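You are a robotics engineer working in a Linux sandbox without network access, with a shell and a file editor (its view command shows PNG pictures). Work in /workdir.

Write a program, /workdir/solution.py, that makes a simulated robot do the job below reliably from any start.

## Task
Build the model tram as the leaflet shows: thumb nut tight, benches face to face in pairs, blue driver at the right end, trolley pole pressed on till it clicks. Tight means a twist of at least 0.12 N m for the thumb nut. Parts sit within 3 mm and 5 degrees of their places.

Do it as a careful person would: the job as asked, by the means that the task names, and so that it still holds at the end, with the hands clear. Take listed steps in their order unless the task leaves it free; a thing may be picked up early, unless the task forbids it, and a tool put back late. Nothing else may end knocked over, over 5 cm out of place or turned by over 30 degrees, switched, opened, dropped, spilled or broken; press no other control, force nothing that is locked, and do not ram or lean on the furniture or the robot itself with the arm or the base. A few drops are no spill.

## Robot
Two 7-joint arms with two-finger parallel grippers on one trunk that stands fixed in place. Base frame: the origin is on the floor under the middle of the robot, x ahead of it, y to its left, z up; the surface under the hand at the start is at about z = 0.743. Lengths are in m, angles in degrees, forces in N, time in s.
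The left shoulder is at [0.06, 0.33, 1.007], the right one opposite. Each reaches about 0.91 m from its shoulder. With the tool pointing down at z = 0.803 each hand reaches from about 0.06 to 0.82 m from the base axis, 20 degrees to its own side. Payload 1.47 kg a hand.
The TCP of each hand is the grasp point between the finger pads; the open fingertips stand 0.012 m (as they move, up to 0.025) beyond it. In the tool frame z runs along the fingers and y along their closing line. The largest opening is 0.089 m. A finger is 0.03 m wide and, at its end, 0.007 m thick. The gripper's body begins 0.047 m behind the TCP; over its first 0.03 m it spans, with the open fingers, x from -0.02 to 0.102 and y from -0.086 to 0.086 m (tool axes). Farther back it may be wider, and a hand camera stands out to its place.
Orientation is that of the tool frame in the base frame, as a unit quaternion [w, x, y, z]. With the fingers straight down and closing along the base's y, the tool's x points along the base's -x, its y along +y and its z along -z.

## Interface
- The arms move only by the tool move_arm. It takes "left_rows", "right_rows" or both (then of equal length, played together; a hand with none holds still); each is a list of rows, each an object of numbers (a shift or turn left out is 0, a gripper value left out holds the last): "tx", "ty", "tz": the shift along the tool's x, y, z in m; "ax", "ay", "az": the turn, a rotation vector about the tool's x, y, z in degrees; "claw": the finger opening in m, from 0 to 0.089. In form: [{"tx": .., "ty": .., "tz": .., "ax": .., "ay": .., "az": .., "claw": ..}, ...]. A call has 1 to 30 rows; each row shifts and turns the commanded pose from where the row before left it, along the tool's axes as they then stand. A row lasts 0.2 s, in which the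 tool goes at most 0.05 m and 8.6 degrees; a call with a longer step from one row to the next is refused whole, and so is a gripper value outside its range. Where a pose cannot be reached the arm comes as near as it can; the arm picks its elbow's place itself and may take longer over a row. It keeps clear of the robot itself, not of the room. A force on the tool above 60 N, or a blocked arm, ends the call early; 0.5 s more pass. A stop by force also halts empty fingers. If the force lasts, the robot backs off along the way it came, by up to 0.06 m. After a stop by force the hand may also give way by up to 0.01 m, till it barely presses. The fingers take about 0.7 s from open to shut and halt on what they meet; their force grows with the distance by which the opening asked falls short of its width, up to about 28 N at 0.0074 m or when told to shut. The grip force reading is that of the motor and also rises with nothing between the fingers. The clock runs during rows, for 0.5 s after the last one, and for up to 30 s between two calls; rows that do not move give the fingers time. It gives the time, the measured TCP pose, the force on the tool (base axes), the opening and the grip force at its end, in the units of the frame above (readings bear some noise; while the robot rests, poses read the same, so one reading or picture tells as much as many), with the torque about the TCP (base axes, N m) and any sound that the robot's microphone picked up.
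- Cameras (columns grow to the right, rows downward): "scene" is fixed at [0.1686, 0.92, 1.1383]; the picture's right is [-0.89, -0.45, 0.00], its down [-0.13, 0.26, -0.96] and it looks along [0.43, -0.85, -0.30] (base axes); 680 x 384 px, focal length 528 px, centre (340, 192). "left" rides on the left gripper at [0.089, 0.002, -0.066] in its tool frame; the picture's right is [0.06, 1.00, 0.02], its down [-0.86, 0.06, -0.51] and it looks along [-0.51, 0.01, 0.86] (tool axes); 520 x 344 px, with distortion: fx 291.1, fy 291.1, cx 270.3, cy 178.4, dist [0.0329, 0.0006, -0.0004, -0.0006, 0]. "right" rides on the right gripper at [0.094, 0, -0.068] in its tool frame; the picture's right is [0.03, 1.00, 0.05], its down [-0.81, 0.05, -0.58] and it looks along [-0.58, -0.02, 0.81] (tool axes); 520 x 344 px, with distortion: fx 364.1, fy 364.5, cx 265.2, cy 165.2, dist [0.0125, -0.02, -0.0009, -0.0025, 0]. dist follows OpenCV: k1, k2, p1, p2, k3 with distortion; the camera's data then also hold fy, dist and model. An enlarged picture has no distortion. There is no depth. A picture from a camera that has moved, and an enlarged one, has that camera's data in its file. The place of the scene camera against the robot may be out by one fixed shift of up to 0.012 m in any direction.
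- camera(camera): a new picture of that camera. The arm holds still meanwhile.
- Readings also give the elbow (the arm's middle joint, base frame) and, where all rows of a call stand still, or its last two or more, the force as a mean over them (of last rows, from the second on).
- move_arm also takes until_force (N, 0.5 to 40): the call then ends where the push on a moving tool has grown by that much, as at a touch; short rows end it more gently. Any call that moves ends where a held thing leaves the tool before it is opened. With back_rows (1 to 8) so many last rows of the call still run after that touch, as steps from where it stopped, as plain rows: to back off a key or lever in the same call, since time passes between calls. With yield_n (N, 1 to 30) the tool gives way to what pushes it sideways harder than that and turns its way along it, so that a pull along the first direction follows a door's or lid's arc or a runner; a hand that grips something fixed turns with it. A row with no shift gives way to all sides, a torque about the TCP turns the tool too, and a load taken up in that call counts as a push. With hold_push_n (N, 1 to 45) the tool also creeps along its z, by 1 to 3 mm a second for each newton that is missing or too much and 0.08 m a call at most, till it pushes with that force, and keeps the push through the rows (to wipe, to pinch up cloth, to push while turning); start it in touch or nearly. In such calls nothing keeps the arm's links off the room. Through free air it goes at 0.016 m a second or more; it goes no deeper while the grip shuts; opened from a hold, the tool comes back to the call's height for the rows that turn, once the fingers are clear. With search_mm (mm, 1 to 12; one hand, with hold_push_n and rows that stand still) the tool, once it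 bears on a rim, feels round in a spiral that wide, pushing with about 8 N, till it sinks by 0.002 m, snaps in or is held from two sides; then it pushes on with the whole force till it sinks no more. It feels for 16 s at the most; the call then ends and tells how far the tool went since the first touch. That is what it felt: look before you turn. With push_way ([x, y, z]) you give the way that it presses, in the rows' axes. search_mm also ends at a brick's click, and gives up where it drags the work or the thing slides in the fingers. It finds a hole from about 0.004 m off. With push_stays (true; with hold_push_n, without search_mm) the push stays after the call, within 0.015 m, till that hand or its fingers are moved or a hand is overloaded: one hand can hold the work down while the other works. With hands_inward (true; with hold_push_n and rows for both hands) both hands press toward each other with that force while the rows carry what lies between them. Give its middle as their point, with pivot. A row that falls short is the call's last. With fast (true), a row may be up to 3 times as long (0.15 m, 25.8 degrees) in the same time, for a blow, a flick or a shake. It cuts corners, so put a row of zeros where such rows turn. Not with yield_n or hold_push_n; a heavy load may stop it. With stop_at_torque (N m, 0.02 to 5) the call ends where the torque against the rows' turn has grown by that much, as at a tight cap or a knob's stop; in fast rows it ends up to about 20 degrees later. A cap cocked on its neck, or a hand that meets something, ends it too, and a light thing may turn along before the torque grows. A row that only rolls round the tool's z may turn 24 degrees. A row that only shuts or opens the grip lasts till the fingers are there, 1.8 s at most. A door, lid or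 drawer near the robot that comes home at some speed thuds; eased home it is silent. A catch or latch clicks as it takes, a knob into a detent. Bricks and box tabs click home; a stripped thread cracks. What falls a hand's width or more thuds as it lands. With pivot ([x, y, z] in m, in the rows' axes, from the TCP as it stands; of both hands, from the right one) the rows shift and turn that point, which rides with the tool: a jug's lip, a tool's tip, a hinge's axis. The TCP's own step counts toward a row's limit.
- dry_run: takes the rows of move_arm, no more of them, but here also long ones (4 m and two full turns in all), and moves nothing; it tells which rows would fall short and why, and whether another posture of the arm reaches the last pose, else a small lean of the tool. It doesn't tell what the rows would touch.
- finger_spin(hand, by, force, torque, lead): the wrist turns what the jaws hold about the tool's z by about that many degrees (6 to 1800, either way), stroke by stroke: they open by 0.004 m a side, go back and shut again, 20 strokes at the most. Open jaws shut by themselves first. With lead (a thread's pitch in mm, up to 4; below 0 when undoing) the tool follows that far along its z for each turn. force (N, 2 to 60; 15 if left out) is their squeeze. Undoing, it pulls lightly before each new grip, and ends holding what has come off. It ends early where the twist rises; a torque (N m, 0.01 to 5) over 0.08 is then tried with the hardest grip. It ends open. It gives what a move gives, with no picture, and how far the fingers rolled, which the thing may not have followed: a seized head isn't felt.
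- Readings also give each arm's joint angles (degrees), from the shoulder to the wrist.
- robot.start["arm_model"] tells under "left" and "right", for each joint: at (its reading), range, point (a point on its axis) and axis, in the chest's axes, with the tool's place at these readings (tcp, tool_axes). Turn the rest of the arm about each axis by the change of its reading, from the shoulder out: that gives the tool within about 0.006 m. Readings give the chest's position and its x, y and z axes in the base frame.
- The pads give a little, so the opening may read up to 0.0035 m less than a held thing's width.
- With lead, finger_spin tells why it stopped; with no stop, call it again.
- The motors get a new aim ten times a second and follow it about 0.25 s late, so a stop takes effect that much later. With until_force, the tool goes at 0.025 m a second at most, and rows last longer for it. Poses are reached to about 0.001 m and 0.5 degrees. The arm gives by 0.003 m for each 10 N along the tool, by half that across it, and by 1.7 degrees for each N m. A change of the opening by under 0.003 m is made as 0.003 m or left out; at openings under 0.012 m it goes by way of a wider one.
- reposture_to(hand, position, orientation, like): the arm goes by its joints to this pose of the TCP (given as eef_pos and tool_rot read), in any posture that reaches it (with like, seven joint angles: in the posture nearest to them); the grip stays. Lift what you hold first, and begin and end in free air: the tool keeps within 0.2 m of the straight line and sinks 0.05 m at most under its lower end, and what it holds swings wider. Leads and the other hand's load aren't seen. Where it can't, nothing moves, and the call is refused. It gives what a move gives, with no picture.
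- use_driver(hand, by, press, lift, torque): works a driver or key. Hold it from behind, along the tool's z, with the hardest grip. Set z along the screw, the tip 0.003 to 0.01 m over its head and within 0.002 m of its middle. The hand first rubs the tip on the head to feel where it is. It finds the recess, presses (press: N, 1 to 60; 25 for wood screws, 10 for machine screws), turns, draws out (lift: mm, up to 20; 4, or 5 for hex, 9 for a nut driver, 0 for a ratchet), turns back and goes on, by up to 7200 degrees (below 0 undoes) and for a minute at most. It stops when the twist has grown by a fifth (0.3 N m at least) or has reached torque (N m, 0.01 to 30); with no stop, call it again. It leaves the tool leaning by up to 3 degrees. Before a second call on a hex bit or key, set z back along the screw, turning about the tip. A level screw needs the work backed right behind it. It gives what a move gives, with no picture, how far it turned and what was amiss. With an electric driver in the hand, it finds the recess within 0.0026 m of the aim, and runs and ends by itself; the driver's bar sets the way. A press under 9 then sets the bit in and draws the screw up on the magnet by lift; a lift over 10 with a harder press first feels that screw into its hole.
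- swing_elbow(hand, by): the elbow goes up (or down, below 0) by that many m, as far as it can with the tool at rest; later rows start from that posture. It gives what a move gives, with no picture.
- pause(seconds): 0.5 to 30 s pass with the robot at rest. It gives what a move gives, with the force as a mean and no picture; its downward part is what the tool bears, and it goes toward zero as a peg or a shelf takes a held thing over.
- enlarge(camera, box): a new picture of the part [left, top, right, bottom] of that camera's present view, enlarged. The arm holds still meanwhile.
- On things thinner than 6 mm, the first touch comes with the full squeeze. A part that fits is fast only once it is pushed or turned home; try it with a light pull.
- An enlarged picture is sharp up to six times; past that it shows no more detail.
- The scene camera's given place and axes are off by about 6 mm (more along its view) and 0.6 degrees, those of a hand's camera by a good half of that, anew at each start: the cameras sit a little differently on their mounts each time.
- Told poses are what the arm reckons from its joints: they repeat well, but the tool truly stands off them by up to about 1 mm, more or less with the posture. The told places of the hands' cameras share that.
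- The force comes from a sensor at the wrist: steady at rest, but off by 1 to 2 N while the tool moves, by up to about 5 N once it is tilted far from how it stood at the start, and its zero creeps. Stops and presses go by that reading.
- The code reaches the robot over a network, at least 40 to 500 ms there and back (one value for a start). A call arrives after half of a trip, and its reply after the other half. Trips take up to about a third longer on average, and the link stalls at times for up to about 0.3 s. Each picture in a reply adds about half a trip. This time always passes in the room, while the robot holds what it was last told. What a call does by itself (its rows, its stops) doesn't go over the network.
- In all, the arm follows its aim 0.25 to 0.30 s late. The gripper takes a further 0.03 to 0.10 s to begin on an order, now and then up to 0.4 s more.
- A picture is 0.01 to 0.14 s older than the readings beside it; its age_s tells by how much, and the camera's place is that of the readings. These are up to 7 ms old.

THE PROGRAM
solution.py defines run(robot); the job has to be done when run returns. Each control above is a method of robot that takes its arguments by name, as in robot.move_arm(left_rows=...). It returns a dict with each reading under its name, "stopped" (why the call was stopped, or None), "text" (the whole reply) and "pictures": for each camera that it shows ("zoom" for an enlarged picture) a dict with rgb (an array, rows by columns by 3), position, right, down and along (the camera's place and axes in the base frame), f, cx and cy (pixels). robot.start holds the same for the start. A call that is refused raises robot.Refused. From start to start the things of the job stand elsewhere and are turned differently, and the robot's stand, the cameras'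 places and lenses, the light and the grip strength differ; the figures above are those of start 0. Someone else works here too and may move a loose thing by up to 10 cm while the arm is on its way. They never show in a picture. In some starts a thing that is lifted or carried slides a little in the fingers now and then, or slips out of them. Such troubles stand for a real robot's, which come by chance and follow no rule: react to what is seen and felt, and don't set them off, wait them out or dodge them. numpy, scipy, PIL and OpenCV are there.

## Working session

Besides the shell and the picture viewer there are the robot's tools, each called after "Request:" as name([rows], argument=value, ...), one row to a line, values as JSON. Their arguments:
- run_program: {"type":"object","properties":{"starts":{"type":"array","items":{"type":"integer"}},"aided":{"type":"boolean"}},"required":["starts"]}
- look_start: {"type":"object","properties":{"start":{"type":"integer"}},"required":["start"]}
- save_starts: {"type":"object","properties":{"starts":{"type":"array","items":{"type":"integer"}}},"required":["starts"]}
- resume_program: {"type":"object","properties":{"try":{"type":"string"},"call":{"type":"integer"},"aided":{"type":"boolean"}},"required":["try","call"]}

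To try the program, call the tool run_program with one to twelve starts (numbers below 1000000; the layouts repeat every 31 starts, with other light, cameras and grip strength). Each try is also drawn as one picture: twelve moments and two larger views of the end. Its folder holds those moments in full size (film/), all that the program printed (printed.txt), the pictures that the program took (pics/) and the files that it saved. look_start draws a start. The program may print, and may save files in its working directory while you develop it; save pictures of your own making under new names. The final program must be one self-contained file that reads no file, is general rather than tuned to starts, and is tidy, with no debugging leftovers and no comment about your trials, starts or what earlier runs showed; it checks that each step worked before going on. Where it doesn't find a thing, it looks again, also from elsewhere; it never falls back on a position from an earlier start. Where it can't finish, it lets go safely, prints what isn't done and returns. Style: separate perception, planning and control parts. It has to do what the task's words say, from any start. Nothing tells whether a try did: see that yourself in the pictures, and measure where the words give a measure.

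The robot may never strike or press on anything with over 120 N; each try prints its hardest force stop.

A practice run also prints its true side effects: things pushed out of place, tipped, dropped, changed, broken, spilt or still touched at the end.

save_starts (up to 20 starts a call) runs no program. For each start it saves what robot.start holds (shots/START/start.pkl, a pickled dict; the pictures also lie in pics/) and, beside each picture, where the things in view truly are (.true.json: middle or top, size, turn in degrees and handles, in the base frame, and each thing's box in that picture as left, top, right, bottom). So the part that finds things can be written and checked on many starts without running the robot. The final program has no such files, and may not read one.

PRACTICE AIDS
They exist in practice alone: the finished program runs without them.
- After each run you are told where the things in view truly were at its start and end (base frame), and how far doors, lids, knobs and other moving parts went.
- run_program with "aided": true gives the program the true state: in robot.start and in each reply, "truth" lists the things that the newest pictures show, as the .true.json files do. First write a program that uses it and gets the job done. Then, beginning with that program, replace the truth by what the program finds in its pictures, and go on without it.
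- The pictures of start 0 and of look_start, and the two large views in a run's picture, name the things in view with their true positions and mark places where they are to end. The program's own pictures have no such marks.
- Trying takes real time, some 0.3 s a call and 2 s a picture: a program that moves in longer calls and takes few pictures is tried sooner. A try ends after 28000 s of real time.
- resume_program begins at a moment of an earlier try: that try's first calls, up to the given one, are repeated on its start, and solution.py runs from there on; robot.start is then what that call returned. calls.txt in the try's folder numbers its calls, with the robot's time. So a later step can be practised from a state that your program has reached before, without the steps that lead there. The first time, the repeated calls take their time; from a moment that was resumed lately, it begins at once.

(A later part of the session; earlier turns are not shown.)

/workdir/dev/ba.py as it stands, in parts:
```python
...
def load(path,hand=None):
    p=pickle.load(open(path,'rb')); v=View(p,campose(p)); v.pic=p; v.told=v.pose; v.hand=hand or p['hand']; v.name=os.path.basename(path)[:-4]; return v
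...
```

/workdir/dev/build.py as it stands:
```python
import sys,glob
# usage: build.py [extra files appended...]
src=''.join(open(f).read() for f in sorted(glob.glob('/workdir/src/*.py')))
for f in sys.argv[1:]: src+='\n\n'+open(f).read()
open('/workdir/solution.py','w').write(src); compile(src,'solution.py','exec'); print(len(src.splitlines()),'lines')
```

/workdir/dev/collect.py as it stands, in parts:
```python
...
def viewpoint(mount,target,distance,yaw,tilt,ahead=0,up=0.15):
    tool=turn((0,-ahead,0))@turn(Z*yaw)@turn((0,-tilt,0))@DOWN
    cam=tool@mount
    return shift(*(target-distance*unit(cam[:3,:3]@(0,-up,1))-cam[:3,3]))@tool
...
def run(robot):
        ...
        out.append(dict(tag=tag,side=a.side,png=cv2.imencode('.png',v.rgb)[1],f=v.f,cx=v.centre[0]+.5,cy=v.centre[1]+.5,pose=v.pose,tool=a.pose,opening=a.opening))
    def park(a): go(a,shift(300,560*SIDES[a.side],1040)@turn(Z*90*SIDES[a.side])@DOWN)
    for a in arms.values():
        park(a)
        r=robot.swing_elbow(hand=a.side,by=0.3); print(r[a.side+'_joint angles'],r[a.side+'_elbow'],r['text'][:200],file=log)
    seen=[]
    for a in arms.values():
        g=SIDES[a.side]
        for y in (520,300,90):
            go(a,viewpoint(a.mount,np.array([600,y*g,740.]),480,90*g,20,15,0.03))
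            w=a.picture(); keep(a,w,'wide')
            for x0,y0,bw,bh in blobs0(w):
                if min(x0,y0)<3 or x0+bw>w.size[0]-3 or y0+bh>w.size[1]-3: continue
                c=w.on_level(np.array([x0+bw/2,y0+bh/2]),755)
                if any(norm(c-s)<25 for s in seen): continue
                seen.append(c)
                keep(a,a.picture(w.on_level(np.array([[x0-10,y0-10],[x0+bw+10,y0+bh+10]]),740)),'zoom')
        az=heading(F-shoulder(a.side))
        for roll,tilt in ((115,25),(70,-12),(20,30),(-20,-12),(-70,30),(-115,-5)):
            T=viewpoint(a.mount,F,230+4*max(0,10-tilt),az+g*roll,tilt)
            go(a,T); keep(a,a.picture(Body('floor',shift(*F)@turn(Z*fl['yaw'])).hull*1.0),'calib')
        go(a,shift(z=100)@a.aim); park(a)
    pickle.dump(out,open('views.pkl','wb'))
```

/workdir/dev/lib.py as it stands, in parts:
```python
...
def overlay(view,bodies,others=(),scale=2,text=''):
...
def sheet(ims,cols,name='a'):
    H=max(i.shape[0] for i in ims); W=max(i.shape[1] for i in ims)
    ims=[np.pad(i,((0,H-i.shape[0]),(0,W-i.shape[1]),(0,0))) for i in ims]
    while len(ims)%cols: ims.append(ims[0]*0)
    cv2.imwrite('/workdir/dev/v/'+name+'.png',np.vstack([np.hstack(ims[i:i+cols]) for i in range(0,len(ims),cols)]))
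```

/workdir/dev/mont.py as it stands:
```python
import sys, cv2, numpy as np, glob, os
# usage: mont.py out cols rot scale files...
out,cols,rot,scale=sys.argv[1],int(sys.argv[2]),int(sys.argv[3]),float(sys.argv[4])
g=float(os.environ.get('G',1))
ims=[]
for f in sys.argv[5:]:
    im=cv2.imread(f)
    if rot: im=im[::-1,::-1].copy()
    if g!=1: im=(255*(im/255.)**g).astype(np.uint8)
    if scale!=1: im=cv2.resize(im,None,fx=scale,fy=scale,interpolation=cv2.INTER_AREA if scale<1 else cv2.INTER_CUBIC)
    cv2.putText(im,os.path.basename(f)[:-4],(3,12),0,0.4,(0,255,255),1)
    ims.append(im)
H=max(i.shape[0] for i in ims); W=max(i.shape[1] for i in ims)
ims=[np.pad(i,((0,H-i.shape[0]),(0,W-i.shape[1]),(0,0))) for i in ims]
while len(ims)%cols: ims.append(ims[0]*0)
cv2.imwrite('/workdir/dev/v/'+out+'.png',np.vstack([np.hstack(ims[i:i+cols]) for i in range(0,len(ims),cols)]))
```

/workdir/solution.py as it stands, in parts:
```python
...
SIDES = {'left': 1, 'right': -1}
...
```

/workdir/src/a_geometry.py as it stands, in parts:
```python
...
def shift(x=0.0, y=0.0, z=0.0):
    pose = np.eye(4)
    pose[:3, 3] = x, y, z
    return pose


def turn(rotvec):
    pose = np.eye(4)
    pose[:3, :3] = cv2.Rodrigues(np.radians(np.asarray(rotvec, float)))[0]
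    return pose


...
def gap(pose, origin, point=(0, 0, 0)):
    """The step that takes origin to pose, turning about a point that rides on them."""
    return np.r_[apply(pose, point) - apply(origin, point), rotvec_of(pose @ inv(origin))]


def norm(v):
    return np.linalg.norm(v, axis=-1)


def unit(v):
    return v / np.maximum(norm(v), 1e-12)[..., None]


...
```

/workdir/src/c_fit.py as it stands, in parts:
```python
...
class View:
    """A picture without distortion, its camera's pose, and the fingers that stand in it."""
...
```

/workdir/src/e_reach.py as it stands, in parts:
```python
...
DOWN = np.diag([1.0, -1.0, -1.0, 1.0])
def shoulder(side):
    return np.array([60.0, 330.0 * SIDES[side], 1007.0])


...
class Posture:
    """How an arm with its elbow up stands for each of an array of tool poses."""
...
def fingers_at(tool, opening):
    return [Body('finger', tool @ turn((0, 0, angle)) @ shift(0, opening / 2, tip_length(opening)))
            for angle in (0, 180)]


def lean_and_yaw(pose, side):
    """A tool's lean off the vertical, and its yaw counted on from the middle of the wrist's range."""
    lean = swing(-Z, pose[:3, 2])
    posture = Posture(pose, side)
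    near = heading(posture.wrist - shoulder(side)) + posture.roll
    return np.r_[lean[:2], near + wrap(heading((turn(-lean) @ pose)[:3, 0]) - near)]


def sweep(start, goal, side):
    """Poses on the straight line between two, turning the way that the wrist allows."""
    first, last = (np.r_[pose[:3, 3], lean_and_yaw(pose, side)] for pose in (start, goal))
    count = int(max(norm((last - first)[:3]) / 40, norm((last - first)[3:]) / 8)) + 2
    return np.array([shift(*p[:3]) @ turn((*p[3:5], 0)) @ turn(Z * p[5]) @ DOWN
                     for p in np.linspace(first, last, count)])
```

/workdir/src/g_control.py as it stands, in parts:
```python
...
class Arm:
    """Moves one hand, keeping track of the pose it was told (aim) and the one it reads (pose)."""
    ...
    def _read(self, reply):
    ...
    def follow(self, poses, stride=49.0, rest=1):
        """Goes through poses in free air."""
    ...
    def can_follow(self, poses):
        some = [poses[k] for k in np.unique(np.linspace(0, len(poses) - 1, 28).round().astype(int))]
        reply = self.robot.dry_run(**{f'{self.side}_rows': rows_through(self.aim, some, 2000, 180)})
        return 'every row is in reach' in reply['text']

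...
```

Request:
run_program(starts=[0,1], aided=true)

```text
start 0: the program ran to its end; ended at 120 s after 70 calls; force stops 0; side effects: none; picture: runs/010_start0/film.png
truly, at the start (base frame, m): cobbled plinth middle [0.716, -0.049, 0.775], turned -1.0 degrees; wheelset middle [0.514, 0.362, 0.754], turned -136.0 degrees; wheelset middle [0.527, -0.206, 0.754], turned -142.0 degrees; tram truck middle [0.543, 0.275, 0.756], turned -2.0 degrees; tram floor middle [0.513, 0.029, 0.747], turned -101.0 degrees; tram bench middle [0.804, -0.204, 0.758], turned -159.0 degrees; tram bench middle [0.669, 0.502, 0.758], turned -87.0 degrees; tram bench middle [0.899, -0.374, 0.758], turned -150.0 degrees; tram bench middle [0.454, -0.384, 0.758], turned -178.0 degrees; driver figure middle [0.451, -0.299, 0.763], turned 8.0 degrees; passenger figure middle [0.497, -0.113, 0.763], turned 60.0 degrees; tram side middle [0.67, 0.334, 0.775], turned -96.0 degrees; tram side middle [0.714, 0.33, 0.775], turned 84.0 degrees; tram cab middle [0.851, -0.333, 0.771], turned -18.0 degrees; tram cab middle [0.62, -0.392, 0.771], turned 81.0 degrees; tram roof middle [0.879, 0.366, 0.759], turned -7.0 degrees
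truly, at the end (base frame, m): cobbled plinth middle [0.716, -0.049, 0.775], turned -1.0 degrees; wheelset middle [0.514, 0.362, 0.754], turned -136.0 degrees; wheelset middle [0.527, -0.206, 0.754], turned -142.0 degrees; tram truck middle [0.543, 0.275, 0.756], turned -2.0 degrees; tram floor middle [0.513, 0.029, 0.747], turned -101.0 degrees; tram bench middle [0.804, -0.204, 0.758], turned -159.0 degrees; tram bench middle [0.669, 0.502, 0.758], turned -87.0 degrees; tram bench middle [0.899, -0.374, 0.758], turned -150.0 degrees; tram bench middle [0.454, -0.384, 0.758], turned -178.0 degrees; passenger figure middle [0.497, -0.113, 0.763], turned 60.0 degrees; tram side middle [0.67, 0.334, 0.775], turned -96.0 degrees; tram side middle [0.714, 0.33, 0.775], turned 84.0 degrees; tram cab middle [0.851, -0.333, 0.771], turned -18.0 degrees; tram cab middle [0.62, -0.392, 0.771], turned 81.0 degrees; tram roof middle [0.879, 0.366, 0.759], turned -7.0 degrees; destination box middle [0.69, -0.439, 0.752], turned 66.0 degrees

start 1: the program ran to its end; ended at 110 s after 70 calls; force stops 0; side effects: none; picture: runs/010_start1/film.png
truly, at the start (base frame, m): cobbled plinth middle [0.738, -0.174, 0.767], turned -98.0 degrees; wheelset middle [0.707, -0.585, 0.746], turned 94.0 degrees; wheelset middle [0.704, 0.384, 0.746], turned -79.0 degrees; tram truck middle [0.556, 0.065, 0.748], turned 177.0 degrees; tram floor middle [0.577, -0.11, 0.739], turned -89.0 degrees; tram bench middle [0.502, -0.304, 0.75], turned 2.0 degrees; tram bench middle [0.545, -0.32, 0.75], turned 129.0 degrees; tram bench middle [0.55, -0.463, 0.75], turned 143.0 degrees; tram bench middle [0.505, -0.458, 0.75], turned 151.0 degrees; driver figure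 middle [0.675, -0.342, 0.755], turned 127.0 degrees; passenger figure middle [0.481, -0.347, 0.755], turned -70.0 degrees; tram side middle [0.673, 0.178, 0.767], turned -97.0 degrees; tram side middle [0.717, 0.173, 0.767], turned 83.0 degrees; tram cab middle [0.618, -0.364, 0.763], turned -86.0 degrees; tram cab middle [0.562, -0.544, 0.763], turned 121.0 degrees; tram roof middle [0.882, 0.251, 0.751], turned 148.0 degrees
truly, at the end (base frame, m): cobbled plinth middle [0.738, -0.174, 0.767], turned -98.0 degrees; wheelset middle [0.707, -0.585, 0.746], turned 94.0 degrees; wheelset middle [0.704, 0.384, 0.746], turned -79.0 degrees; tram truck middle [0.556, 0.065, 0.748], turned 177.0 degrees; tram floor middle [0.577, -0.11, 0.739], turned -89.0 degrees; tram bench middle [0.502, -0.304, 0.75], turned 2.0 degrees; tram bench middle [0.545, -0.32, 0.75], turned 129.0 degrees; tram bench middle [0.55, -0.463, 0.75], turned 143.0 degrees; tram bench middle [0.505, -0.458, 0.75], turned 151.0 degrees; passenger figure middle [0.481, -0.347, 0.755], turned -70.0 degrees; tram side middle [0.673, 0.178, 0.767], turned -97.0 degrees; tram side middle [0.717, 0.173, 0.767], turned 83.0 degrees; tram cab middle [0.618, -0.364, 0.763], turned -86.0 degrees; tram cab middle [0.562, -0.544, 0.763], turned 121.0 degrees; tram roof middle [0.882, 0.251, 0.751], turned 148.0 degrees; destination box middle [0.546, 0.171, 0.744], turned -81.0 degrees
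```

```bash
cd /workdir; cat runs/010_start0/log.txt | cut -c1-400; cat >> dev/lib.py <<'E'
def load_views(path):
    out=[]
    for d in pickle.load(open(path,'rb')):
        d['rgb']=cv2.imdecode(d['png'],1); v=View(d,d['pose'],fingers_at(d['tool'],d['opening'])); v.tag=d['tag']; v.side=v.hand=d['side']; v.told=d['pose']; v.tool=d['tool']; out.append(v)
    return out
E
cd dev; python3 - <<'E'
from lib import *
V=load_views('../runs/010_start0/views.pkl')
print([v.tag[0] for v in V])
sheet([overlay(v,v.fingers,scale=1) for v in V if v.tag=='wide']+[overlay(v,v.fingers,scale=1) for v in V if v.tag=='calib'][::2],3)
E
```

```text
[-33.0, -29.1, -8.4, 131.9, -4.3, 77.0, 50.4] [-0.0259, 0.2831, 1.2881] time_s: 10.4
left_eef_pos: [0.3002, 0.5595, 1.0397]
left_tool_rot: [-0.001, 0.708, 0.706, 0.0]
left_ft_force: [-0.1, 0.0, -0.1]
left_ft_torque: [0.0, -0.02, 0.0]
left_opening: 0.0888
left_grip_force: 
the right arm fell short [ 300. -560. 1040.] time_s: 19.7
left_eef_pos: [0.3004, 0.5601, 1.0395]
left_tool_rot: [-0.001, 0.708, 0.706, -0.001]
left_ft_force: [0.1, 0.0, 0.4]
left_mean force: [0.03, -0.02, 0.19]
left_ft_torque: [-0.01, 0.01, 0.01]
left_opening: 0.0888
left_grip_force: 0.0
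left_joint angles: [-33.0, -29.2, -8.5, 131.9, -4.3, 77.1, 50.3]
left_elbow: [-0.0259, 0.2831, 1.2881]
right_eef_pos: [0.305, -0.551, 1.0372]
right_tool_rot: [0.026, 0.722, -0.691, 0.001]
right_ft_force: [11.5, 20.1, -4.7]
right_mean force: [11.74, 19.65, -3.88]
right_ft_torque: [-1.3, 0.96, 1.13]
right_opening: 0.0888
right_grip_force: 0.1
right_joint angles: [-21.0, -30.3, -15.1, 132.4, -10.8, 77.7, 55.7]
right_elbow: [-0.0421, -0.305, 1.285]
right joints allow a turn about the tool's z of: [130.0, -300.0]
chest position: [0.0003, 0.0004, 1.0069]
chest axes: [[1.0, 0.0, -0.0004], [0.0, 1.0, -0.0006], [0.0004, 0.0006, 1.0]]
[-21.0, -30.3, -15.1, 132.4, -10.8, 77.7, 55.7] [-0.0421, -0.305, 1.285] time_s: 20.9
left_eef_pos: [0.3004, 0.5601, 1.0394]
left_tool_rot: [-0.001, 0.708, 0.706, -0.001]
left_ft_force: [0.0, 0.0, 0.2]
left_ft_torque: [-0.01, 0.0, 0.01]
left_opening: 0.0888
left_grip_force
the right arm fell short [ 494.16164057 -571.59534472 1095.64570496] time_s: 74.6
left_eef_pos: [0.3002, 0.5589, 1.0398]
left_tool_rot: [0.002, 0.708, 0.707, 0.0]
left_ft_force: [0.2, 0.0, 0.5]
left_mean force: [0.12, 0.06, 0.39]
left_ft_torque: [0.0, 0.02, 0.0]
left_opening: 0.0888
left_grip_force: 0.1
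left_joint angles: [-147.8, 56.3, 131.3, 128.7, -38.8, 94.5, 86.1]
left_elbow: [-0.109, 0.4829, 1.198]
right_eef_pos: [0.4862, -0.5906, 1.1049]
right_tool_rot: [-0.01, -0.656, 0.725, -0.209]
right_ft_force: [-0.1, -0.2, -0.3]
right_mean force: [0.32, -0.51, -0.03]
right_ft_torque: [0.01, -0.03, 0.02]
right_opening: 0.0888
right_grip_force: 0.0
right_joint angles: [-19.7, -13.3, -7.3, 116.2, -13.5, 55.4, 74.1]
right_elbow: [0.042, -0.331, 1.3039]
right joints allow a turn about the tool's z of: [100.0, -260.0]
chest position: [0.0001, 0.0001, 1.0069]
chest axes: [[1.0, 0.0, 0.0], [0.0, 1.0, 0.0], [0.0, 0.0, 1.0]]
the right arm fell short [570.40987418 106.25653883 947.40464526] time_s: 102.8
left_eef_pos: [0.3002, 0.559, 1.0398]
left_tool_rot: [0.001, 0.708, 0.707, 0.001]
left_ft_force: [0.0, 0.1, 0.3]
left_ft_torque: [-0.01, -0.01, 0.01]
left_opening: 0.0888
left_grip_force: 0.2
left_joint angles: [-147.8, 56.3, 131.3, 128.7, -38.8, 94.5, 86.1]
left_elbow: [-0.109, 0.4829, 1.198]
right_eef_pos: [0.5618, 0.0967, 0.9403]
right_tool_rot: [0.054, 0.885, 0.459, -0.06]
right_ft_force: [0.1, 0.2, 0.5]
right_ft_torque: [-0.02, 0.0, -0.01]
right_opening: 0.0888
right_grip_force: 0.1
right_joint angles: [29.5, 63.9, 50.8, 29.8, -47.1, 104.5, -3.1]
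right_elbow: [0.281, -0.158, 1.1061]
right hand out of reach, approached as far as the arm can: row 8 (row 8: the arm is stretched; short by 0.014 m and 5.0 degrees)
right joints allow a turn about the tool's z of: [180.0, -170.0]
chest position: [0.0001, 0.0001, 1.0069]
chest axes: [[1.0, 0.0, 0.0], [0.0, 1.0, 0.0], [0.0, 0.0, 1.0]]
the right arm was stopped: stopped in row 19 (right hand): the arm was blocked; the commanded pose is now the measured one [ 300. -560. 1040.] time_s: 119.3
left_eef_pos: [0.3002, 0.5591, 1.0397]
left_tool_rot: [0.002, 0.708, 0.707, 0.0]
left_ft_force: [0.0, 0.0, 0.5]
left_ft_torque: [0.02, -0.01, 0.0]
left_opening: 0.0888
left_grip_force: 0.0
left_joint angles: [-147.8, 56.3, 131.3, 128.7, -38.8, 94.5, 86.1]
left_elbow: [-0.109, 0.4829, 1.198]
right_eef_pos: [0.374, -0.2853, 1.0365]
right_tool_rot: [0.011, 0.988, 0.155, 0.018]
right_ft_force: [0.0, 0.1, 0.5]
right_ft_torque: [0.0, 0.0, -0.01]
right_opening: 0.0888
right_grip_force: 0.0
right_joint angles: [-107.2, 52.2, 137.4, 133.6, -34.5, 89.0, 25.6]
right_elbow: [0.0322, -0.5391, 1.2168]
right joints allow a turn about the tool's z of: [180.0, -250.0]
the right forearm leant on something, up to 19 N
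chest position: [0.0001, 0.0002, 1.0069]
chest axes: [[1.0, 0.0, 0.0], [0.0, 1.0, -0.0001], [0.0, 0.0001, 1.0]]
stops so far: 1
stopped in row 19 (right hand): the arm was blocked; the commanded pose is now the measured one
['w', 'z', 'z', 'z', 'z', 'z', 'w', 'z', 'z', 'w', 'z', 'z', 'z', 'z', 'z', 'c', 'c', 'c', 'c', 'c', 'c', 'w', 'z', 'z', 'z', 'z', 'z', 'z', 'z', 'z', 'w', 'z', 'z', 'z', 'w', 'c', 'c', 'c', 'c', 'c', 'c']
```

View /workdir/dev/v/a.png

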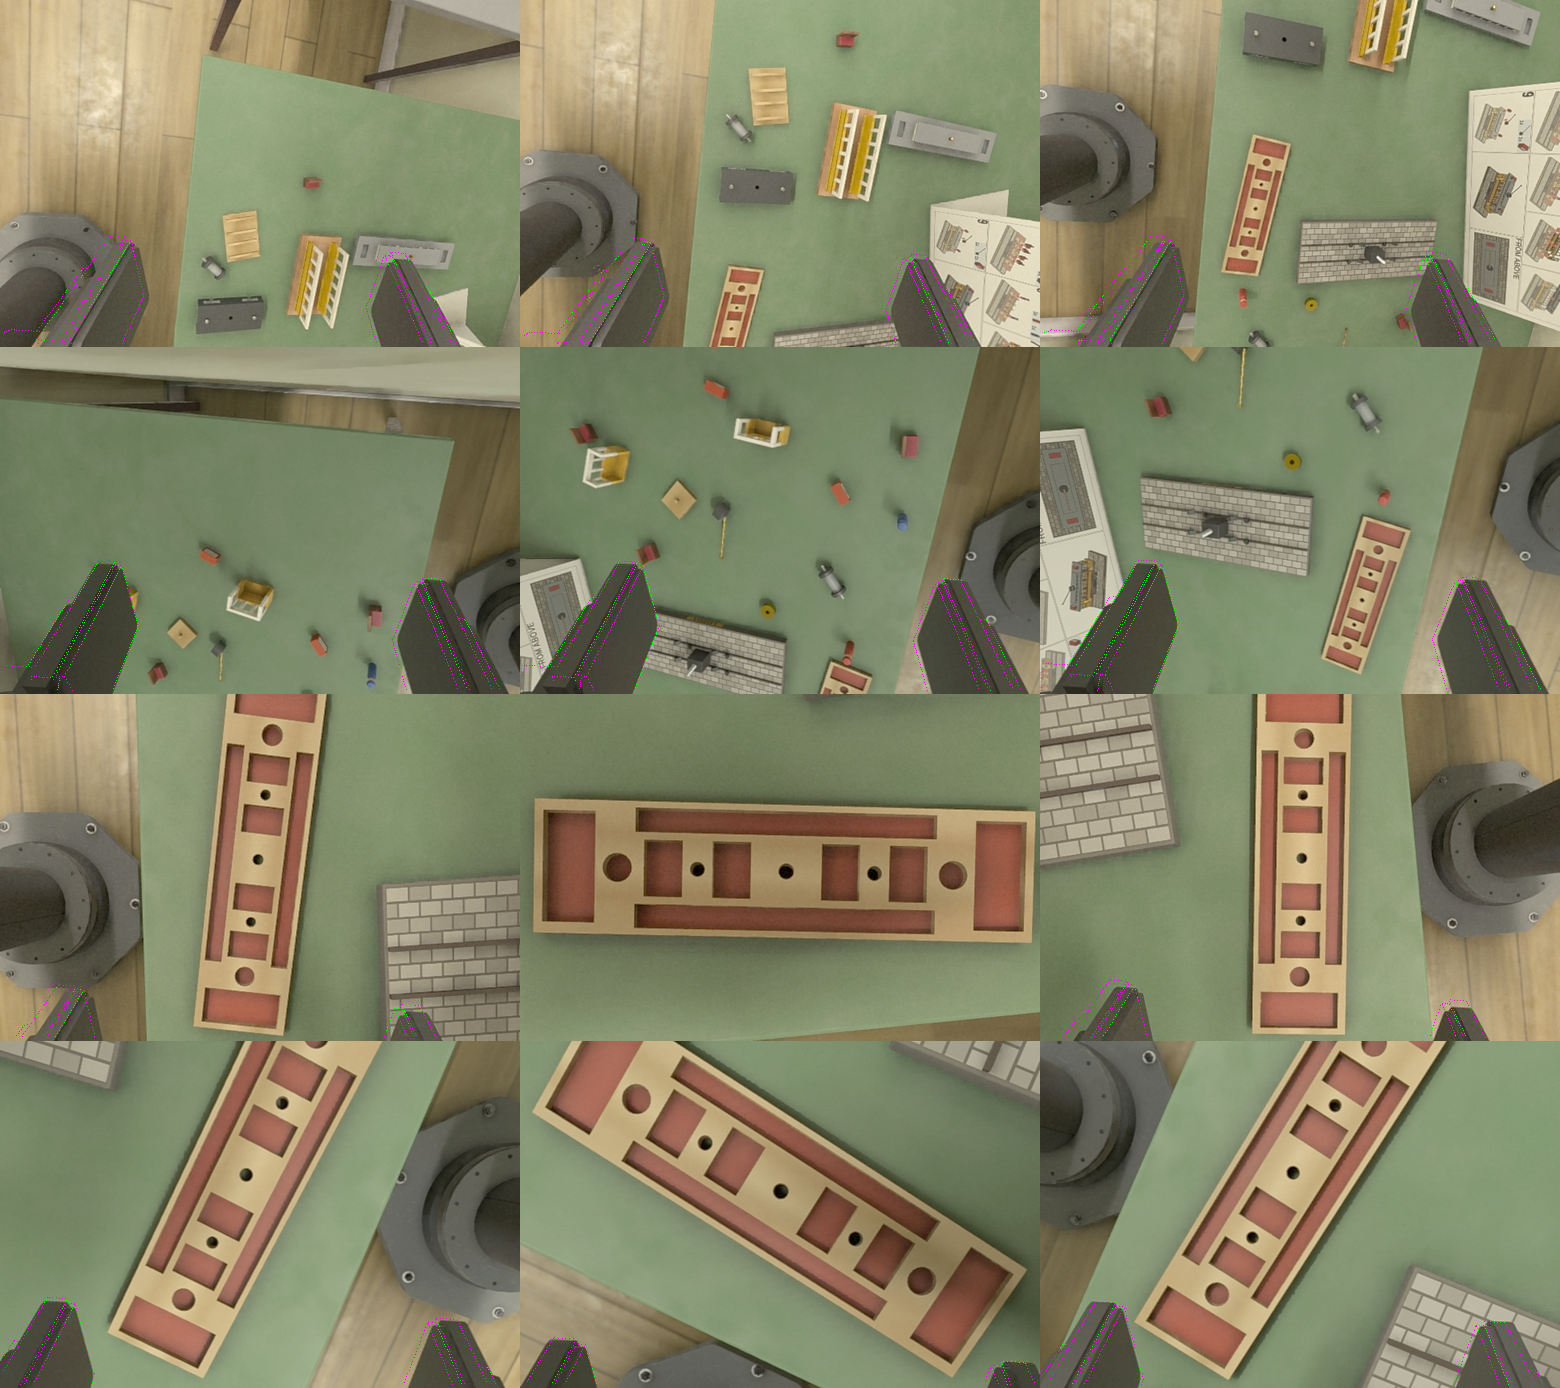

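View /workdir/runs/010_start0/film.png

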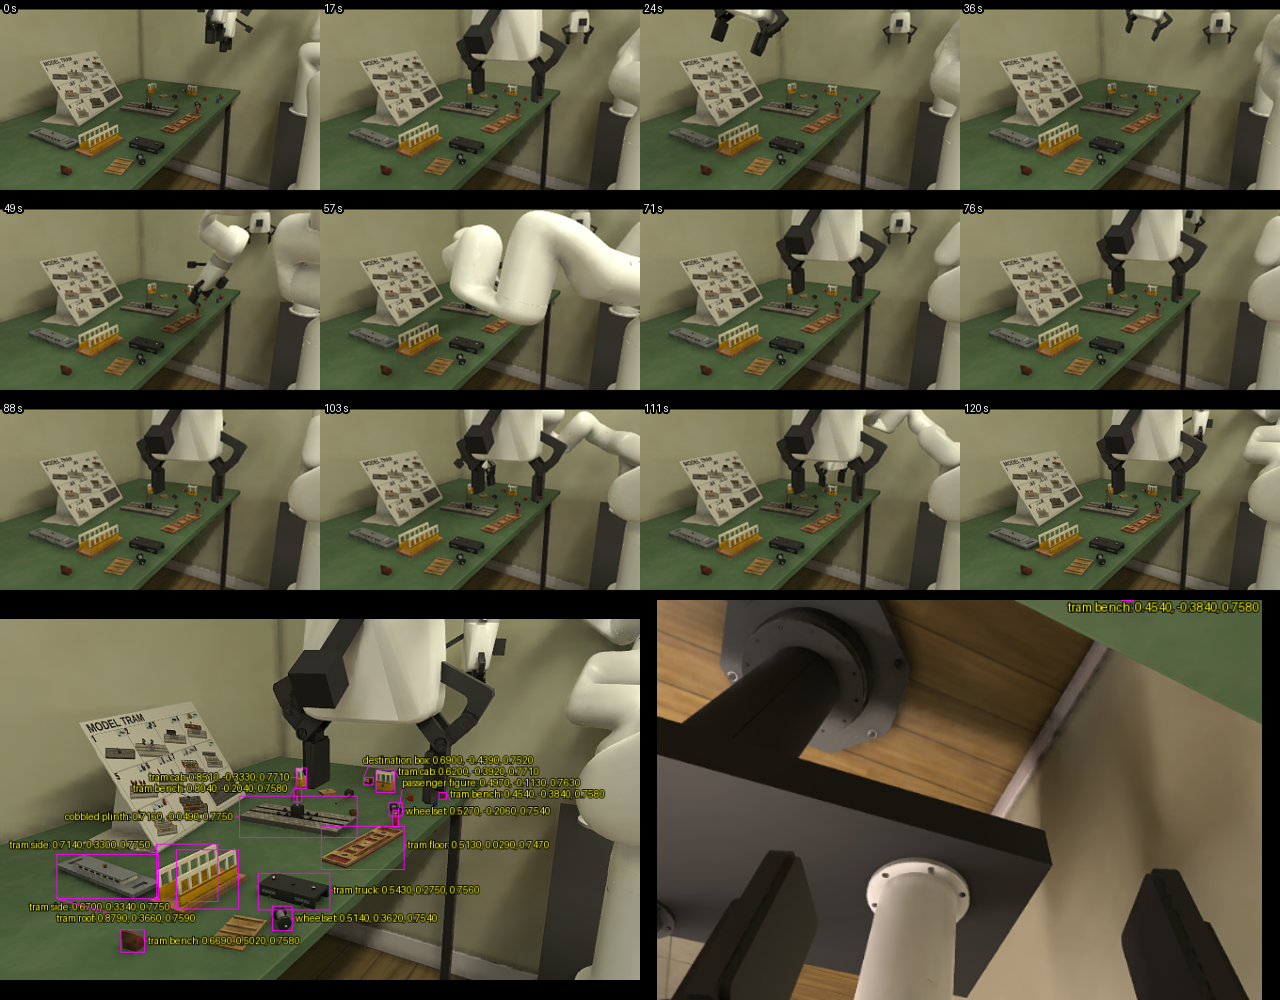

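```bash
cd /workdir && grep -v -E "^(left_|right_|chest)" runs/010_start1/log.txt | cut -c1-200; G=0.7 python3 dev/mont.py b 4 0 0.55 $(for s in 1 2 3 5 6 7 8 9 10 11 12 13; do cp shots/$s/pics/000_scene.png /tmp/s$s.png; echo /tmp/s$s.png; done)
```

```text
[-45.4, -28.7, 1.2, 131.9, 0.8, 77.0, 45.5] [-0.0058, 0.2619, 1.2892] time_s: 10.0
[-11.0, -32.6, -25.4, 131.7, -13.7, 78.6, 59.9] [-0.0599, -0.3289, 1.2789] time_s: 20.4
the left arm fell short [ 570.52935095 -163.98157933  871.04769029] time_s: 35.8
left hand out of reach, approached as far as the arm can: row 8 (row 8: the arm is stretched; short by 0.007 m and 0.0 degrees)
left joints allow a turn about the tool's z of: [300.0, -50.0]
the left arm fell short [659.58279015 -77.34088175 948.10833411] time_s: 37.6
left hand out of reach, approached as far as the arm can: row 1 (row 1: the arm is stretched; short by 0.006 m and 3.0 degrees)
left joints allow a turn about the tool's z of: [300.0, -50.0]
the left arm fell short [ 609.65911825 -192.58279015  948.10833411] time_s: 44.9
left hand out of reach, approached as far as the arm can: row 6 (row 6: the arm is stretched; short by 0.015 m and 5.0 degrees)
left joints allow a turn about the tool's z of: [180.0, -170.0]
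```

View /workdir/dev/v/b.png

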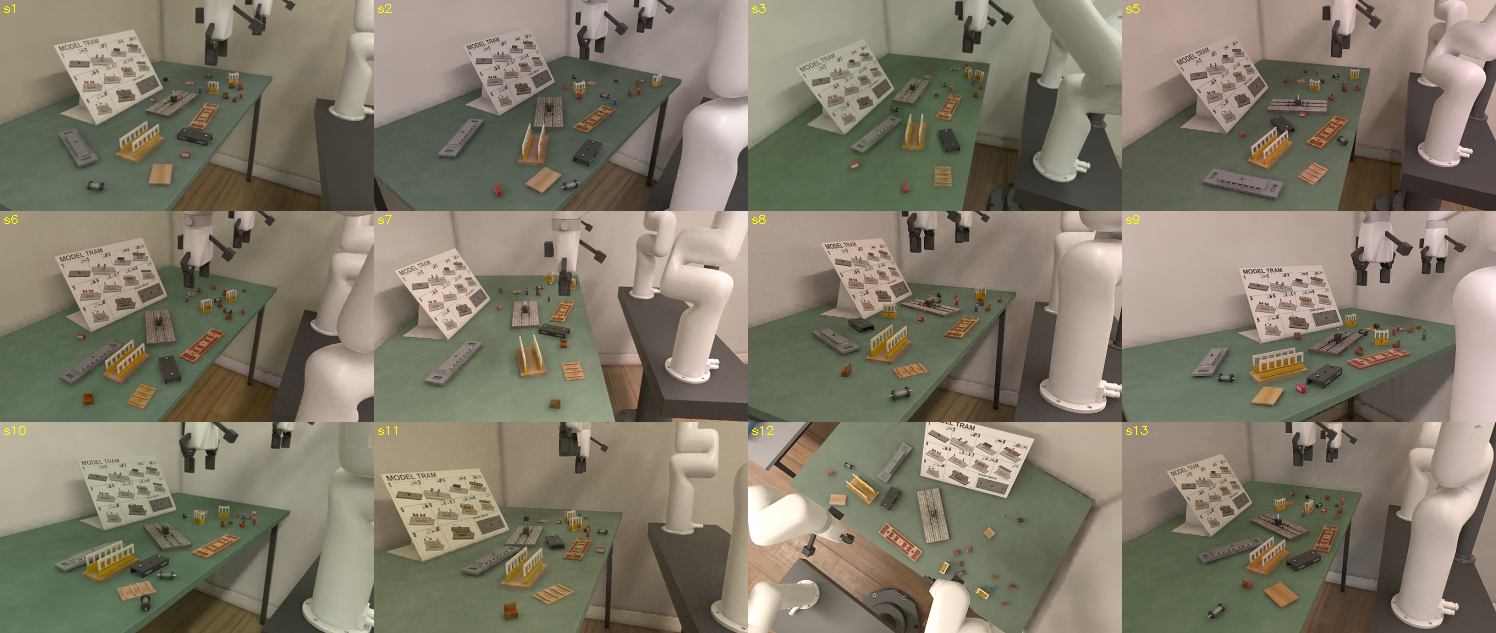

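```bash
cd /workdir && cat > dev/x1.py <<'E'
def run(robot):
    a=Arm(robot,'left'); log=open('log.txt','w'); rng=np.random.default_rng(0)
    last={}
    old=a._read
    def rd(r): old(r); last.update(r)
    a._read=rd
    def swivel():
        P=Posture(a.pose,'left'); w=unit(P.wrist-shoulder('left')); e=np.array(last['left_elbow'])*1000-shoulder('left'); h=unit(np.cross(Z,w))
        return np.degrees(np.arctan2(e@h,e@np.cross(w,h)))
    b=Arm(robot,'right'); b.follow(sweep(b.aim,shift(450,-380,950)@DOWN,'right')[1:])
    def go(T,tag,fix):
        path=sweep(a.aim,T,'left')[1:]; ok=a.can_follow(path); err=''
        try: a.follow(path)
        except Setback as e: err=[l for l in a.text.splitlines() if 'reach' in l or 'stop' in l]
        P=Posture(T,'left')
        print(tag,T[:3,3].round(),lean_and_yaw(T,'left').round(),np.round([P.stretch,P.bend,P.roll]),np.round(last['left_joint angles']).astype(int),'sw',round(swivel()),'' if ok else 'DRY',err,file=log,flush=True)
        if fix and abs(swivel())>20:
            a._read(robot.swing_elbow(hand='left',by=0.3)); print('   fix',np.round(last['left_joint angles']).astype(int),round(swivel()),gap(a.pose,a.aim).round(1),file=log)
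    for k in range(26):
        while True:
            p=np.array([rng.uniform(350,800),rng.uniform(100,560),850]); r=norm((p-shoulder('left'))[:2])
            if k%4==3: p=np.array([820,rng.uniform(350,500),850]); r=760
            T=shift(*p)@turn(Z*rng.uniform(0,360))@turn(Y*(rng.choice([-30,30]) if r>700 or k%4==1 else 0))@DOWN
            if np.isfinite(Posture(T,'left').strain): break
        go(T,'pick',k>=13)
        go(shift(560,rng.uniform(-95,95),890)@turn(Z*rng.choice([-90,90]))@DOWN,'plac',k>=13)
E
python3 dev/build.py dev/x1.py
```

```text
750 lines
```

Request:
run_program(starts=[1], aided=true)

```text
start 1: the program ran to its end; ended at 270 s after 112 calls; force stops 0; side effects: none; picture: runs/011_start1/film.png
truly, at the start (base frame, m): cobbled plinth middle [0.738, -0.174, 0.767], turned -98.0 degrees; wheelset middle [0.707, -0.585, 0.746], turned 94.0 degrees; wheelset middle [0.704, 0.384, 0.746], turned -79.0 degrees; tram truck middle [0.556, 0.065, 0.748], turned 177.0 degrees; tram floor middle [0.577, -0.11, 0.739], turned -89.0 degrees; tram bench middle [0.502, -0.304, 0.75], turned 2.0 degrees; tram bench middle [0.545, -0.32, 0.75], turned 129.0 degrees; tram bench middle [0.55, -0.463, 0.75], turned 143.0 degrees; tram bench middle [0.505, -0.458, 0.75], turned 151.0 degrees; driver figure middle [0.675, -0.342, 0.755], turned 127.0 degrees; passenger figure middle [0.481, -0.347, 0.755], turned -70.0 degrees; tram side middle [0.673, 0.178, 0.767], turned -97.0 degrees; tram side middle [0.717, 0.173, 0.767], turned 83.0 degrees; tram cab middle [0.618, -0.364, 0.763], turned -86.0 degrees; tram cab middle [0.562, -0.544, 0.763], turned 121.0 degrees; tram roof middle [0.882, 0.251, 0.751], turned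 148.0 degrees
truly, at the end (base frame, m): cobbled plinth middle [0.738, -0.174, 0.767], turned -98.0 degrees; wheelset middle [0.707, -0.585, 0.746], turned 94.0 degrees; wheelset middle [0.704, 0.384, 0.746], turned -79.0 degrees; tram truck middle [0.556, 0.065, 0.748], turned 177.0 degrees; tram floor middle [0.577, -0.11, 0.739], turned -89.0 degrees; tram bench middle [0.502, -0.304, 0.75], turned 2.0 degrees; tram bench middle [0.545, -0.32, 0.75], turned 129.0 degrees; tram bench middle [0.55, -0.463, 0.75], turned 143.0 degrees; tram bench middle [0.505, -0.458, 0.75], turned 151.0 degrees; driver figure middle [0.675, -0.342, 0.755], turned 127.0 degrees; passenger figure middle [0.481, -0.347, 0.755], turned -70.0 degrees; tram side middle [0.673, 0.178, 0.767], turned -97.0 degrees; tram side middle [0.717, 0.173, 0.767], turned 83.0 degrees; tram cab middle [0.618, -0.364, 0.763], turned -86.0 degrees; tram cab middle [0.562, -0.544, 0.763], turned 121.0 degrees; tram roof middle [0.882, 0.251, 0.751], turned 148.0 degrees
```

```bash
cd /workdir; cat runs/011_start1/log.txt | tr -s ' ' | sed 's/\. / /g; s/\.\]/]/g' | cut -c1-220
```

```text
pick [637 224 850] [ 0 -0 15] [518 54 25] [ 22 30 -14 97 8 54 20] sw -7 
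plac [560 -92 890] [ 0 -0 -90] [593 68 -50] [ 34 41 9 71 -7 68 -46] sw 7 
pick [761 379 850] [ 30 -4 -97] [618 69 -80] [ 8 54 -6 59 -27 67 -82] sw -6 
plac [560 8 890] [ 0 -0 90] [535 60 123] [ 53 31 -26 91 14 62 114] sw -14 
pick [717 101 850] [ 0 -0 -51] [626 72 -32] [ 19 55 1 53 -1 72 -32] sw 1 
plac [560 -89 890] [ 0 -0 90] [591 68 130] [ 55 43 -23 71 17 69 122] sw -18 
pick [820 453 850] [-19 -23 140] [626 53 109] [ -5 60 -21 54 51 58 103] sw -20 
plac [560 -69 890] [ 0 -0 90] [579 66 129] [ 55 40 -23 76 16 67 120] sw -17 
pick [750 530 850] [-23 -19 129] [610 61 89] [-10 54 -25 63 54 68 82] sw -21 
plac [560 14 890] [ 0 -0 -90] [532 60 -58] [ 30 28 3 92 -2 60 -56] sw 2 
pick [617 255 850] [ 19 23 141] [610 95 156] [ 37 57 -44 63 18 96 140] sw -41 
plac [560 74 890] [ 0 -0 -90] [503 57 -63] [ 27 22 0 102 0 56 -62] sw 0 
pick [630 139 850] [ 0 -0 -60] [533 55 -42] [ 23 32 -6 92 4 56 -44] sw -3 
plac [560 55 890] [ 0 -0 -90] [512 58 -61] [ 27 24 2 99 -1 58 -60] sw 1 
pick [820 359 850] [-26 -15 121] [637 64 99] [ -2 65 -19 44 50 68 95] sw -19 
plac [560 -9 890] [ 0 -0 -90] [544 61 -56] [ 33 30 1 89 -1 61 -55] sw 1 
pick [708 206 850] [ 0 -0 19] [591 64 30] [ 24 46 -21 72 17 65 22] sw -17 
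plac [560 -18 890] [ 0 -0 90] [549 62 125] [ 60 36 -34 86 21 64 113] sw -21 
pick [391 367 850] [ 29 9 108] [320 59 138] [ 68 -9 -58 144 -38 63 144] sw 8 
plac [560 33 890] [ 0 -0 90] [522 59 121] [ 61 31 -37 95 20 61 108] sw -20 
pick [774 268 850] [ 18 -24 38] [566 39 72] [ 36 49 -35 84 4 34 51] sw -30 
plac [560 25 890] [ 0 -0 90] [526 59 121] [ 60 31 -36 94 20 62 109] sw -20 
pick [820 425 850] [-14 -27 153] [600 39 123] [ 8 56 -32 66 61 49 112] sw -28 
plac [560 23 890] [ 0 -0 -90] [527 59 -58] [ 35 27 -5 94 3 59 -59] sw -2 
pick [574 343 850] [ 0 -0 -77] [447 47 -79] [ 15 17 -17 116 7 47 -83] sw -6 
plac [560 -16 890] [ 0 -0 -90] [548 61 -55] [ 38 31 -4 87 2 62 -56] sw -2 
pick [739 551 850] [ -8 -29 -15] [550 32 -63] [-13 41 -10 87 44 34 -68] sw -7 
plac [560 -67 890] [ 0 -0 90] [577 65 128] [ 62 43 -36 75 25 69 116] sw -27 
 fix [ 40 38 -2 76 2 66 128] -2 [ 2.9 -1.2 0.7 0 0 0.6]
pick [750 478 850] [ -4 -30 173] [528 22 137] [ -5 38 -9 94 38 24 131] sw -7 
plac [560 -51 890] [ 0 -0 90] [568 64 127] [ 40 36 -4 80 2 64 127] sw -3 
pick [820 431 850] [-11 -28 159] [594 35 131] [ -6 51 -7 71 35 36 127] sw -6 
plac [560 82 890] [ 0 -0 90] [499 56 116] [ 31 21 -5 102 2 57 116] sw -2 
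pick [679 383 850] [ 0 -0 10] [553 58 5] [-6 36 2 87 -1 58 7] sw 1 
plac [560 42 890] [ 0 -0 -90] [518 58 -60] [ 8 27 27 96 -14 60 -50] sw 14 
pick [380 487 850] [-12 27 24] [425 76 -1] [-23 12 -2 122 0 76 -2] sw 0 
plac [560 -30 890] [ 0 -0 -90] [555 62 -54] [ 15 36 28 84 -18 64 -43] sw 18 
pick [459 509 850] [ 0 -0 81] [372 43 57] [-17 3 -7 134 0 43 58] sw 0 
plac [560 -71 890] [ 0 -0 90] [580 66 129] [ 27 40 17 74 -11 68 136] sw 12 
pick [820 473 850] [ 21 -21 -134] [ 608 41 -123] [ -23 58 29 62 -57 51 -112] sw 26 
 fix [ -19 56 21 63 -50 48 -114] 20 [-3 0.4 0.4 -0.3 -0 1 ]
plac [560 -25 890] [ 0 -0 90] [553 62 125] [ 32 32 4 85 -2 62 127] sw 3 
pick [599 373 850] [ 0 -0 -55] [473 49 -59] [-20 22 17 110 -8 50 -53] sw 7 
plac [560 -67 890] [ 0 -0 90] [577 65 128] [ 36 38 4 76 -2 66 130] sw 2 
pick [759 120 850] [-27 -13 -64] [585 44 -74] [-16 56 42 76 -13 40 -49] sw 39 
 fix [ 0 48 17 75 18 40 -66] 14 [ 1.4 -1 1.7 -0.1 -0 0.7]
plac [560 -16 890] [ 0 -0 90] [548 61 125] [ 53 34 -24 86 15 64 116] sw -15 
pick [354 268 850] [ 0 -0 28] [242 42 40] [ 44 -26 -33 159 -20 45 57] sw 14 
plac [560 29 890] [ 0 -0 90] [524 59 121] [ 53 29 -27 94 15 61 113] sw -14 
pick [820 492 850] [ 21 -21 46] [610 41 55] [ 6 57 -25 65 2 38 41] sw -25 
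 fix [ 3 56 -18 65 -6 38 45] -18 [-3 -0.1 0.4 -0.2 0.1 0.5]
plac [560 -84 890] [ 0 -0 90] [588 67 130] [ 48 41 -14 71 10 68 125] sw -10 
pick [505 558 850] [ 0 -0 114] [433 46 87] [ 8 17 -37 120 14 48 77] sw -11 
plac [560 -60 890] [ 0 -0 -90] [573 65 -52] [ 33 37 7 77 -4 66 -49] sw 5 
pick [414 408 850] [ -29 7 -103] [ 372 64 -144] [ -14 4 -11 134 27 64 -144] sw -1 
plac [560 -63 890] [ 0 -0 90] [575 65 128] [ 41 38 -4 76 3 66 127] sw -3 
```

```bash
cd /workdir
python3 - <<'E'
import re
s=open('/workdir/dev/collect.py').read()
s=s.replace("""    def park(a): go(a,shift(300,560*SIDES[a.side],1040)@turn(Z*90*SIDES[a.side])@DOWN)
    for a in arms.values():
        park(a)
        r=robot.swing_elbow(hand=a.side,by=0.3); print(r[a.side+'_joint angles'],r[a.side+'_elbow'],r['text'][:200],file=log)
""","""    def park(a): go(a,shift(420,340*SIDES[a.side],960)@DOWN)
    park(arms['right'])
""")
s=s.replace("""        for y in (520,300,90):
            go(a,viewpoint(a.mount,np.array([600,y*g,740.]),480,90*g,20,15,0.03))""","""        for y,yaw,tilt in ((500,-90,5),(290,-90,22),(60,90,15)):
            go(a,viewpoint(a.mount,np.array([620,y*g,740.]),490,yaw*g,tilt,17,0.0))""")
s=s.replace("""            T=viewpoint(a.mount,F,230+4*max(0,10-tilt),az+g*roll,tilt)
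""","""            for ah in (0,10,20,30):
                T=viewpoint(a.mount,F,230+4*max(0,10-tilt)+ah,az+g*roll,tilt,ah)
                if Posture(T,a.side).strain<2: break
""")
s=s.replace("go(a,shift(z=100)@a.aim); park(a)","a._read(robot.swing_elbow(hand=a.side,by=0.3)); park(a)")
open('/workdir/dev/collect.py','w').write(s)
E
python3 dev/build.py dev/collect.py; python3 - <<'E'
exec(open('/workdir/solution.py').read())
import pickle
for s in (2,3):
  st=pickle.load(open(f'/workdir/shots/{s}/start.pkl','rb'))
  class R: start=st
  for side,g in SIDES.items():
    a=Arm(R,side)
    for y,yaw,tilt in ((500,-90,5),(290,-90,22),(60,90,15)):
        T=viewpoint(a.mount,np.array([620,y*g,740.]),490,yaw*g,tilt,17,0.0); P=Posture(T,side); print(side,T[:3,3].round(),(T@a.mount)[:3,3].round(),np.round([P.stretch,P.bend,P.roll]))
E
```

```text
773 lines
left [ 492.  347. 1075.] [ 467.  265. 1141.] [404.  60. -99.]
left [ 483.  249. 1103.] [ 452.  190. 1189.] [ 411.   64. -101.]
left [ 533.  148. 1110.] [ 512.  217. 1191.] [513.  76. 127.]
right [ 492. -368. 1081.] [ 469. -279. 1150.] [411.  61. 102.]
right [ 486. -270. 1102.] [ 456. -206. 1194.] [415.  65. 104.]
right [ 530. -127. 1110.] [ 507. -202. 1195.] [ 521.   78. -129.]
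left [ 517.  402. 1107.] [ 494.  319. 1177.] [ 452.   65. -107.]
left [ 514.  308. 1118.] [ 484.  250. 1209.] [ 450.   69. -109.]
left [ 497.   90. 1112.] [ 473.  160. 1197.] [519.  81. 134.]
right [ 515. -390. 1096.] [ 495. -301. 1170.] [441.  63. 105.]
right [ 510. -293. 1112.] [ 484. -230. 1207.] [441.  68. 107.]
right [ 504. -104. 1107.] [ 475. -179. 1193.] [ 513.   79. -133.]
```

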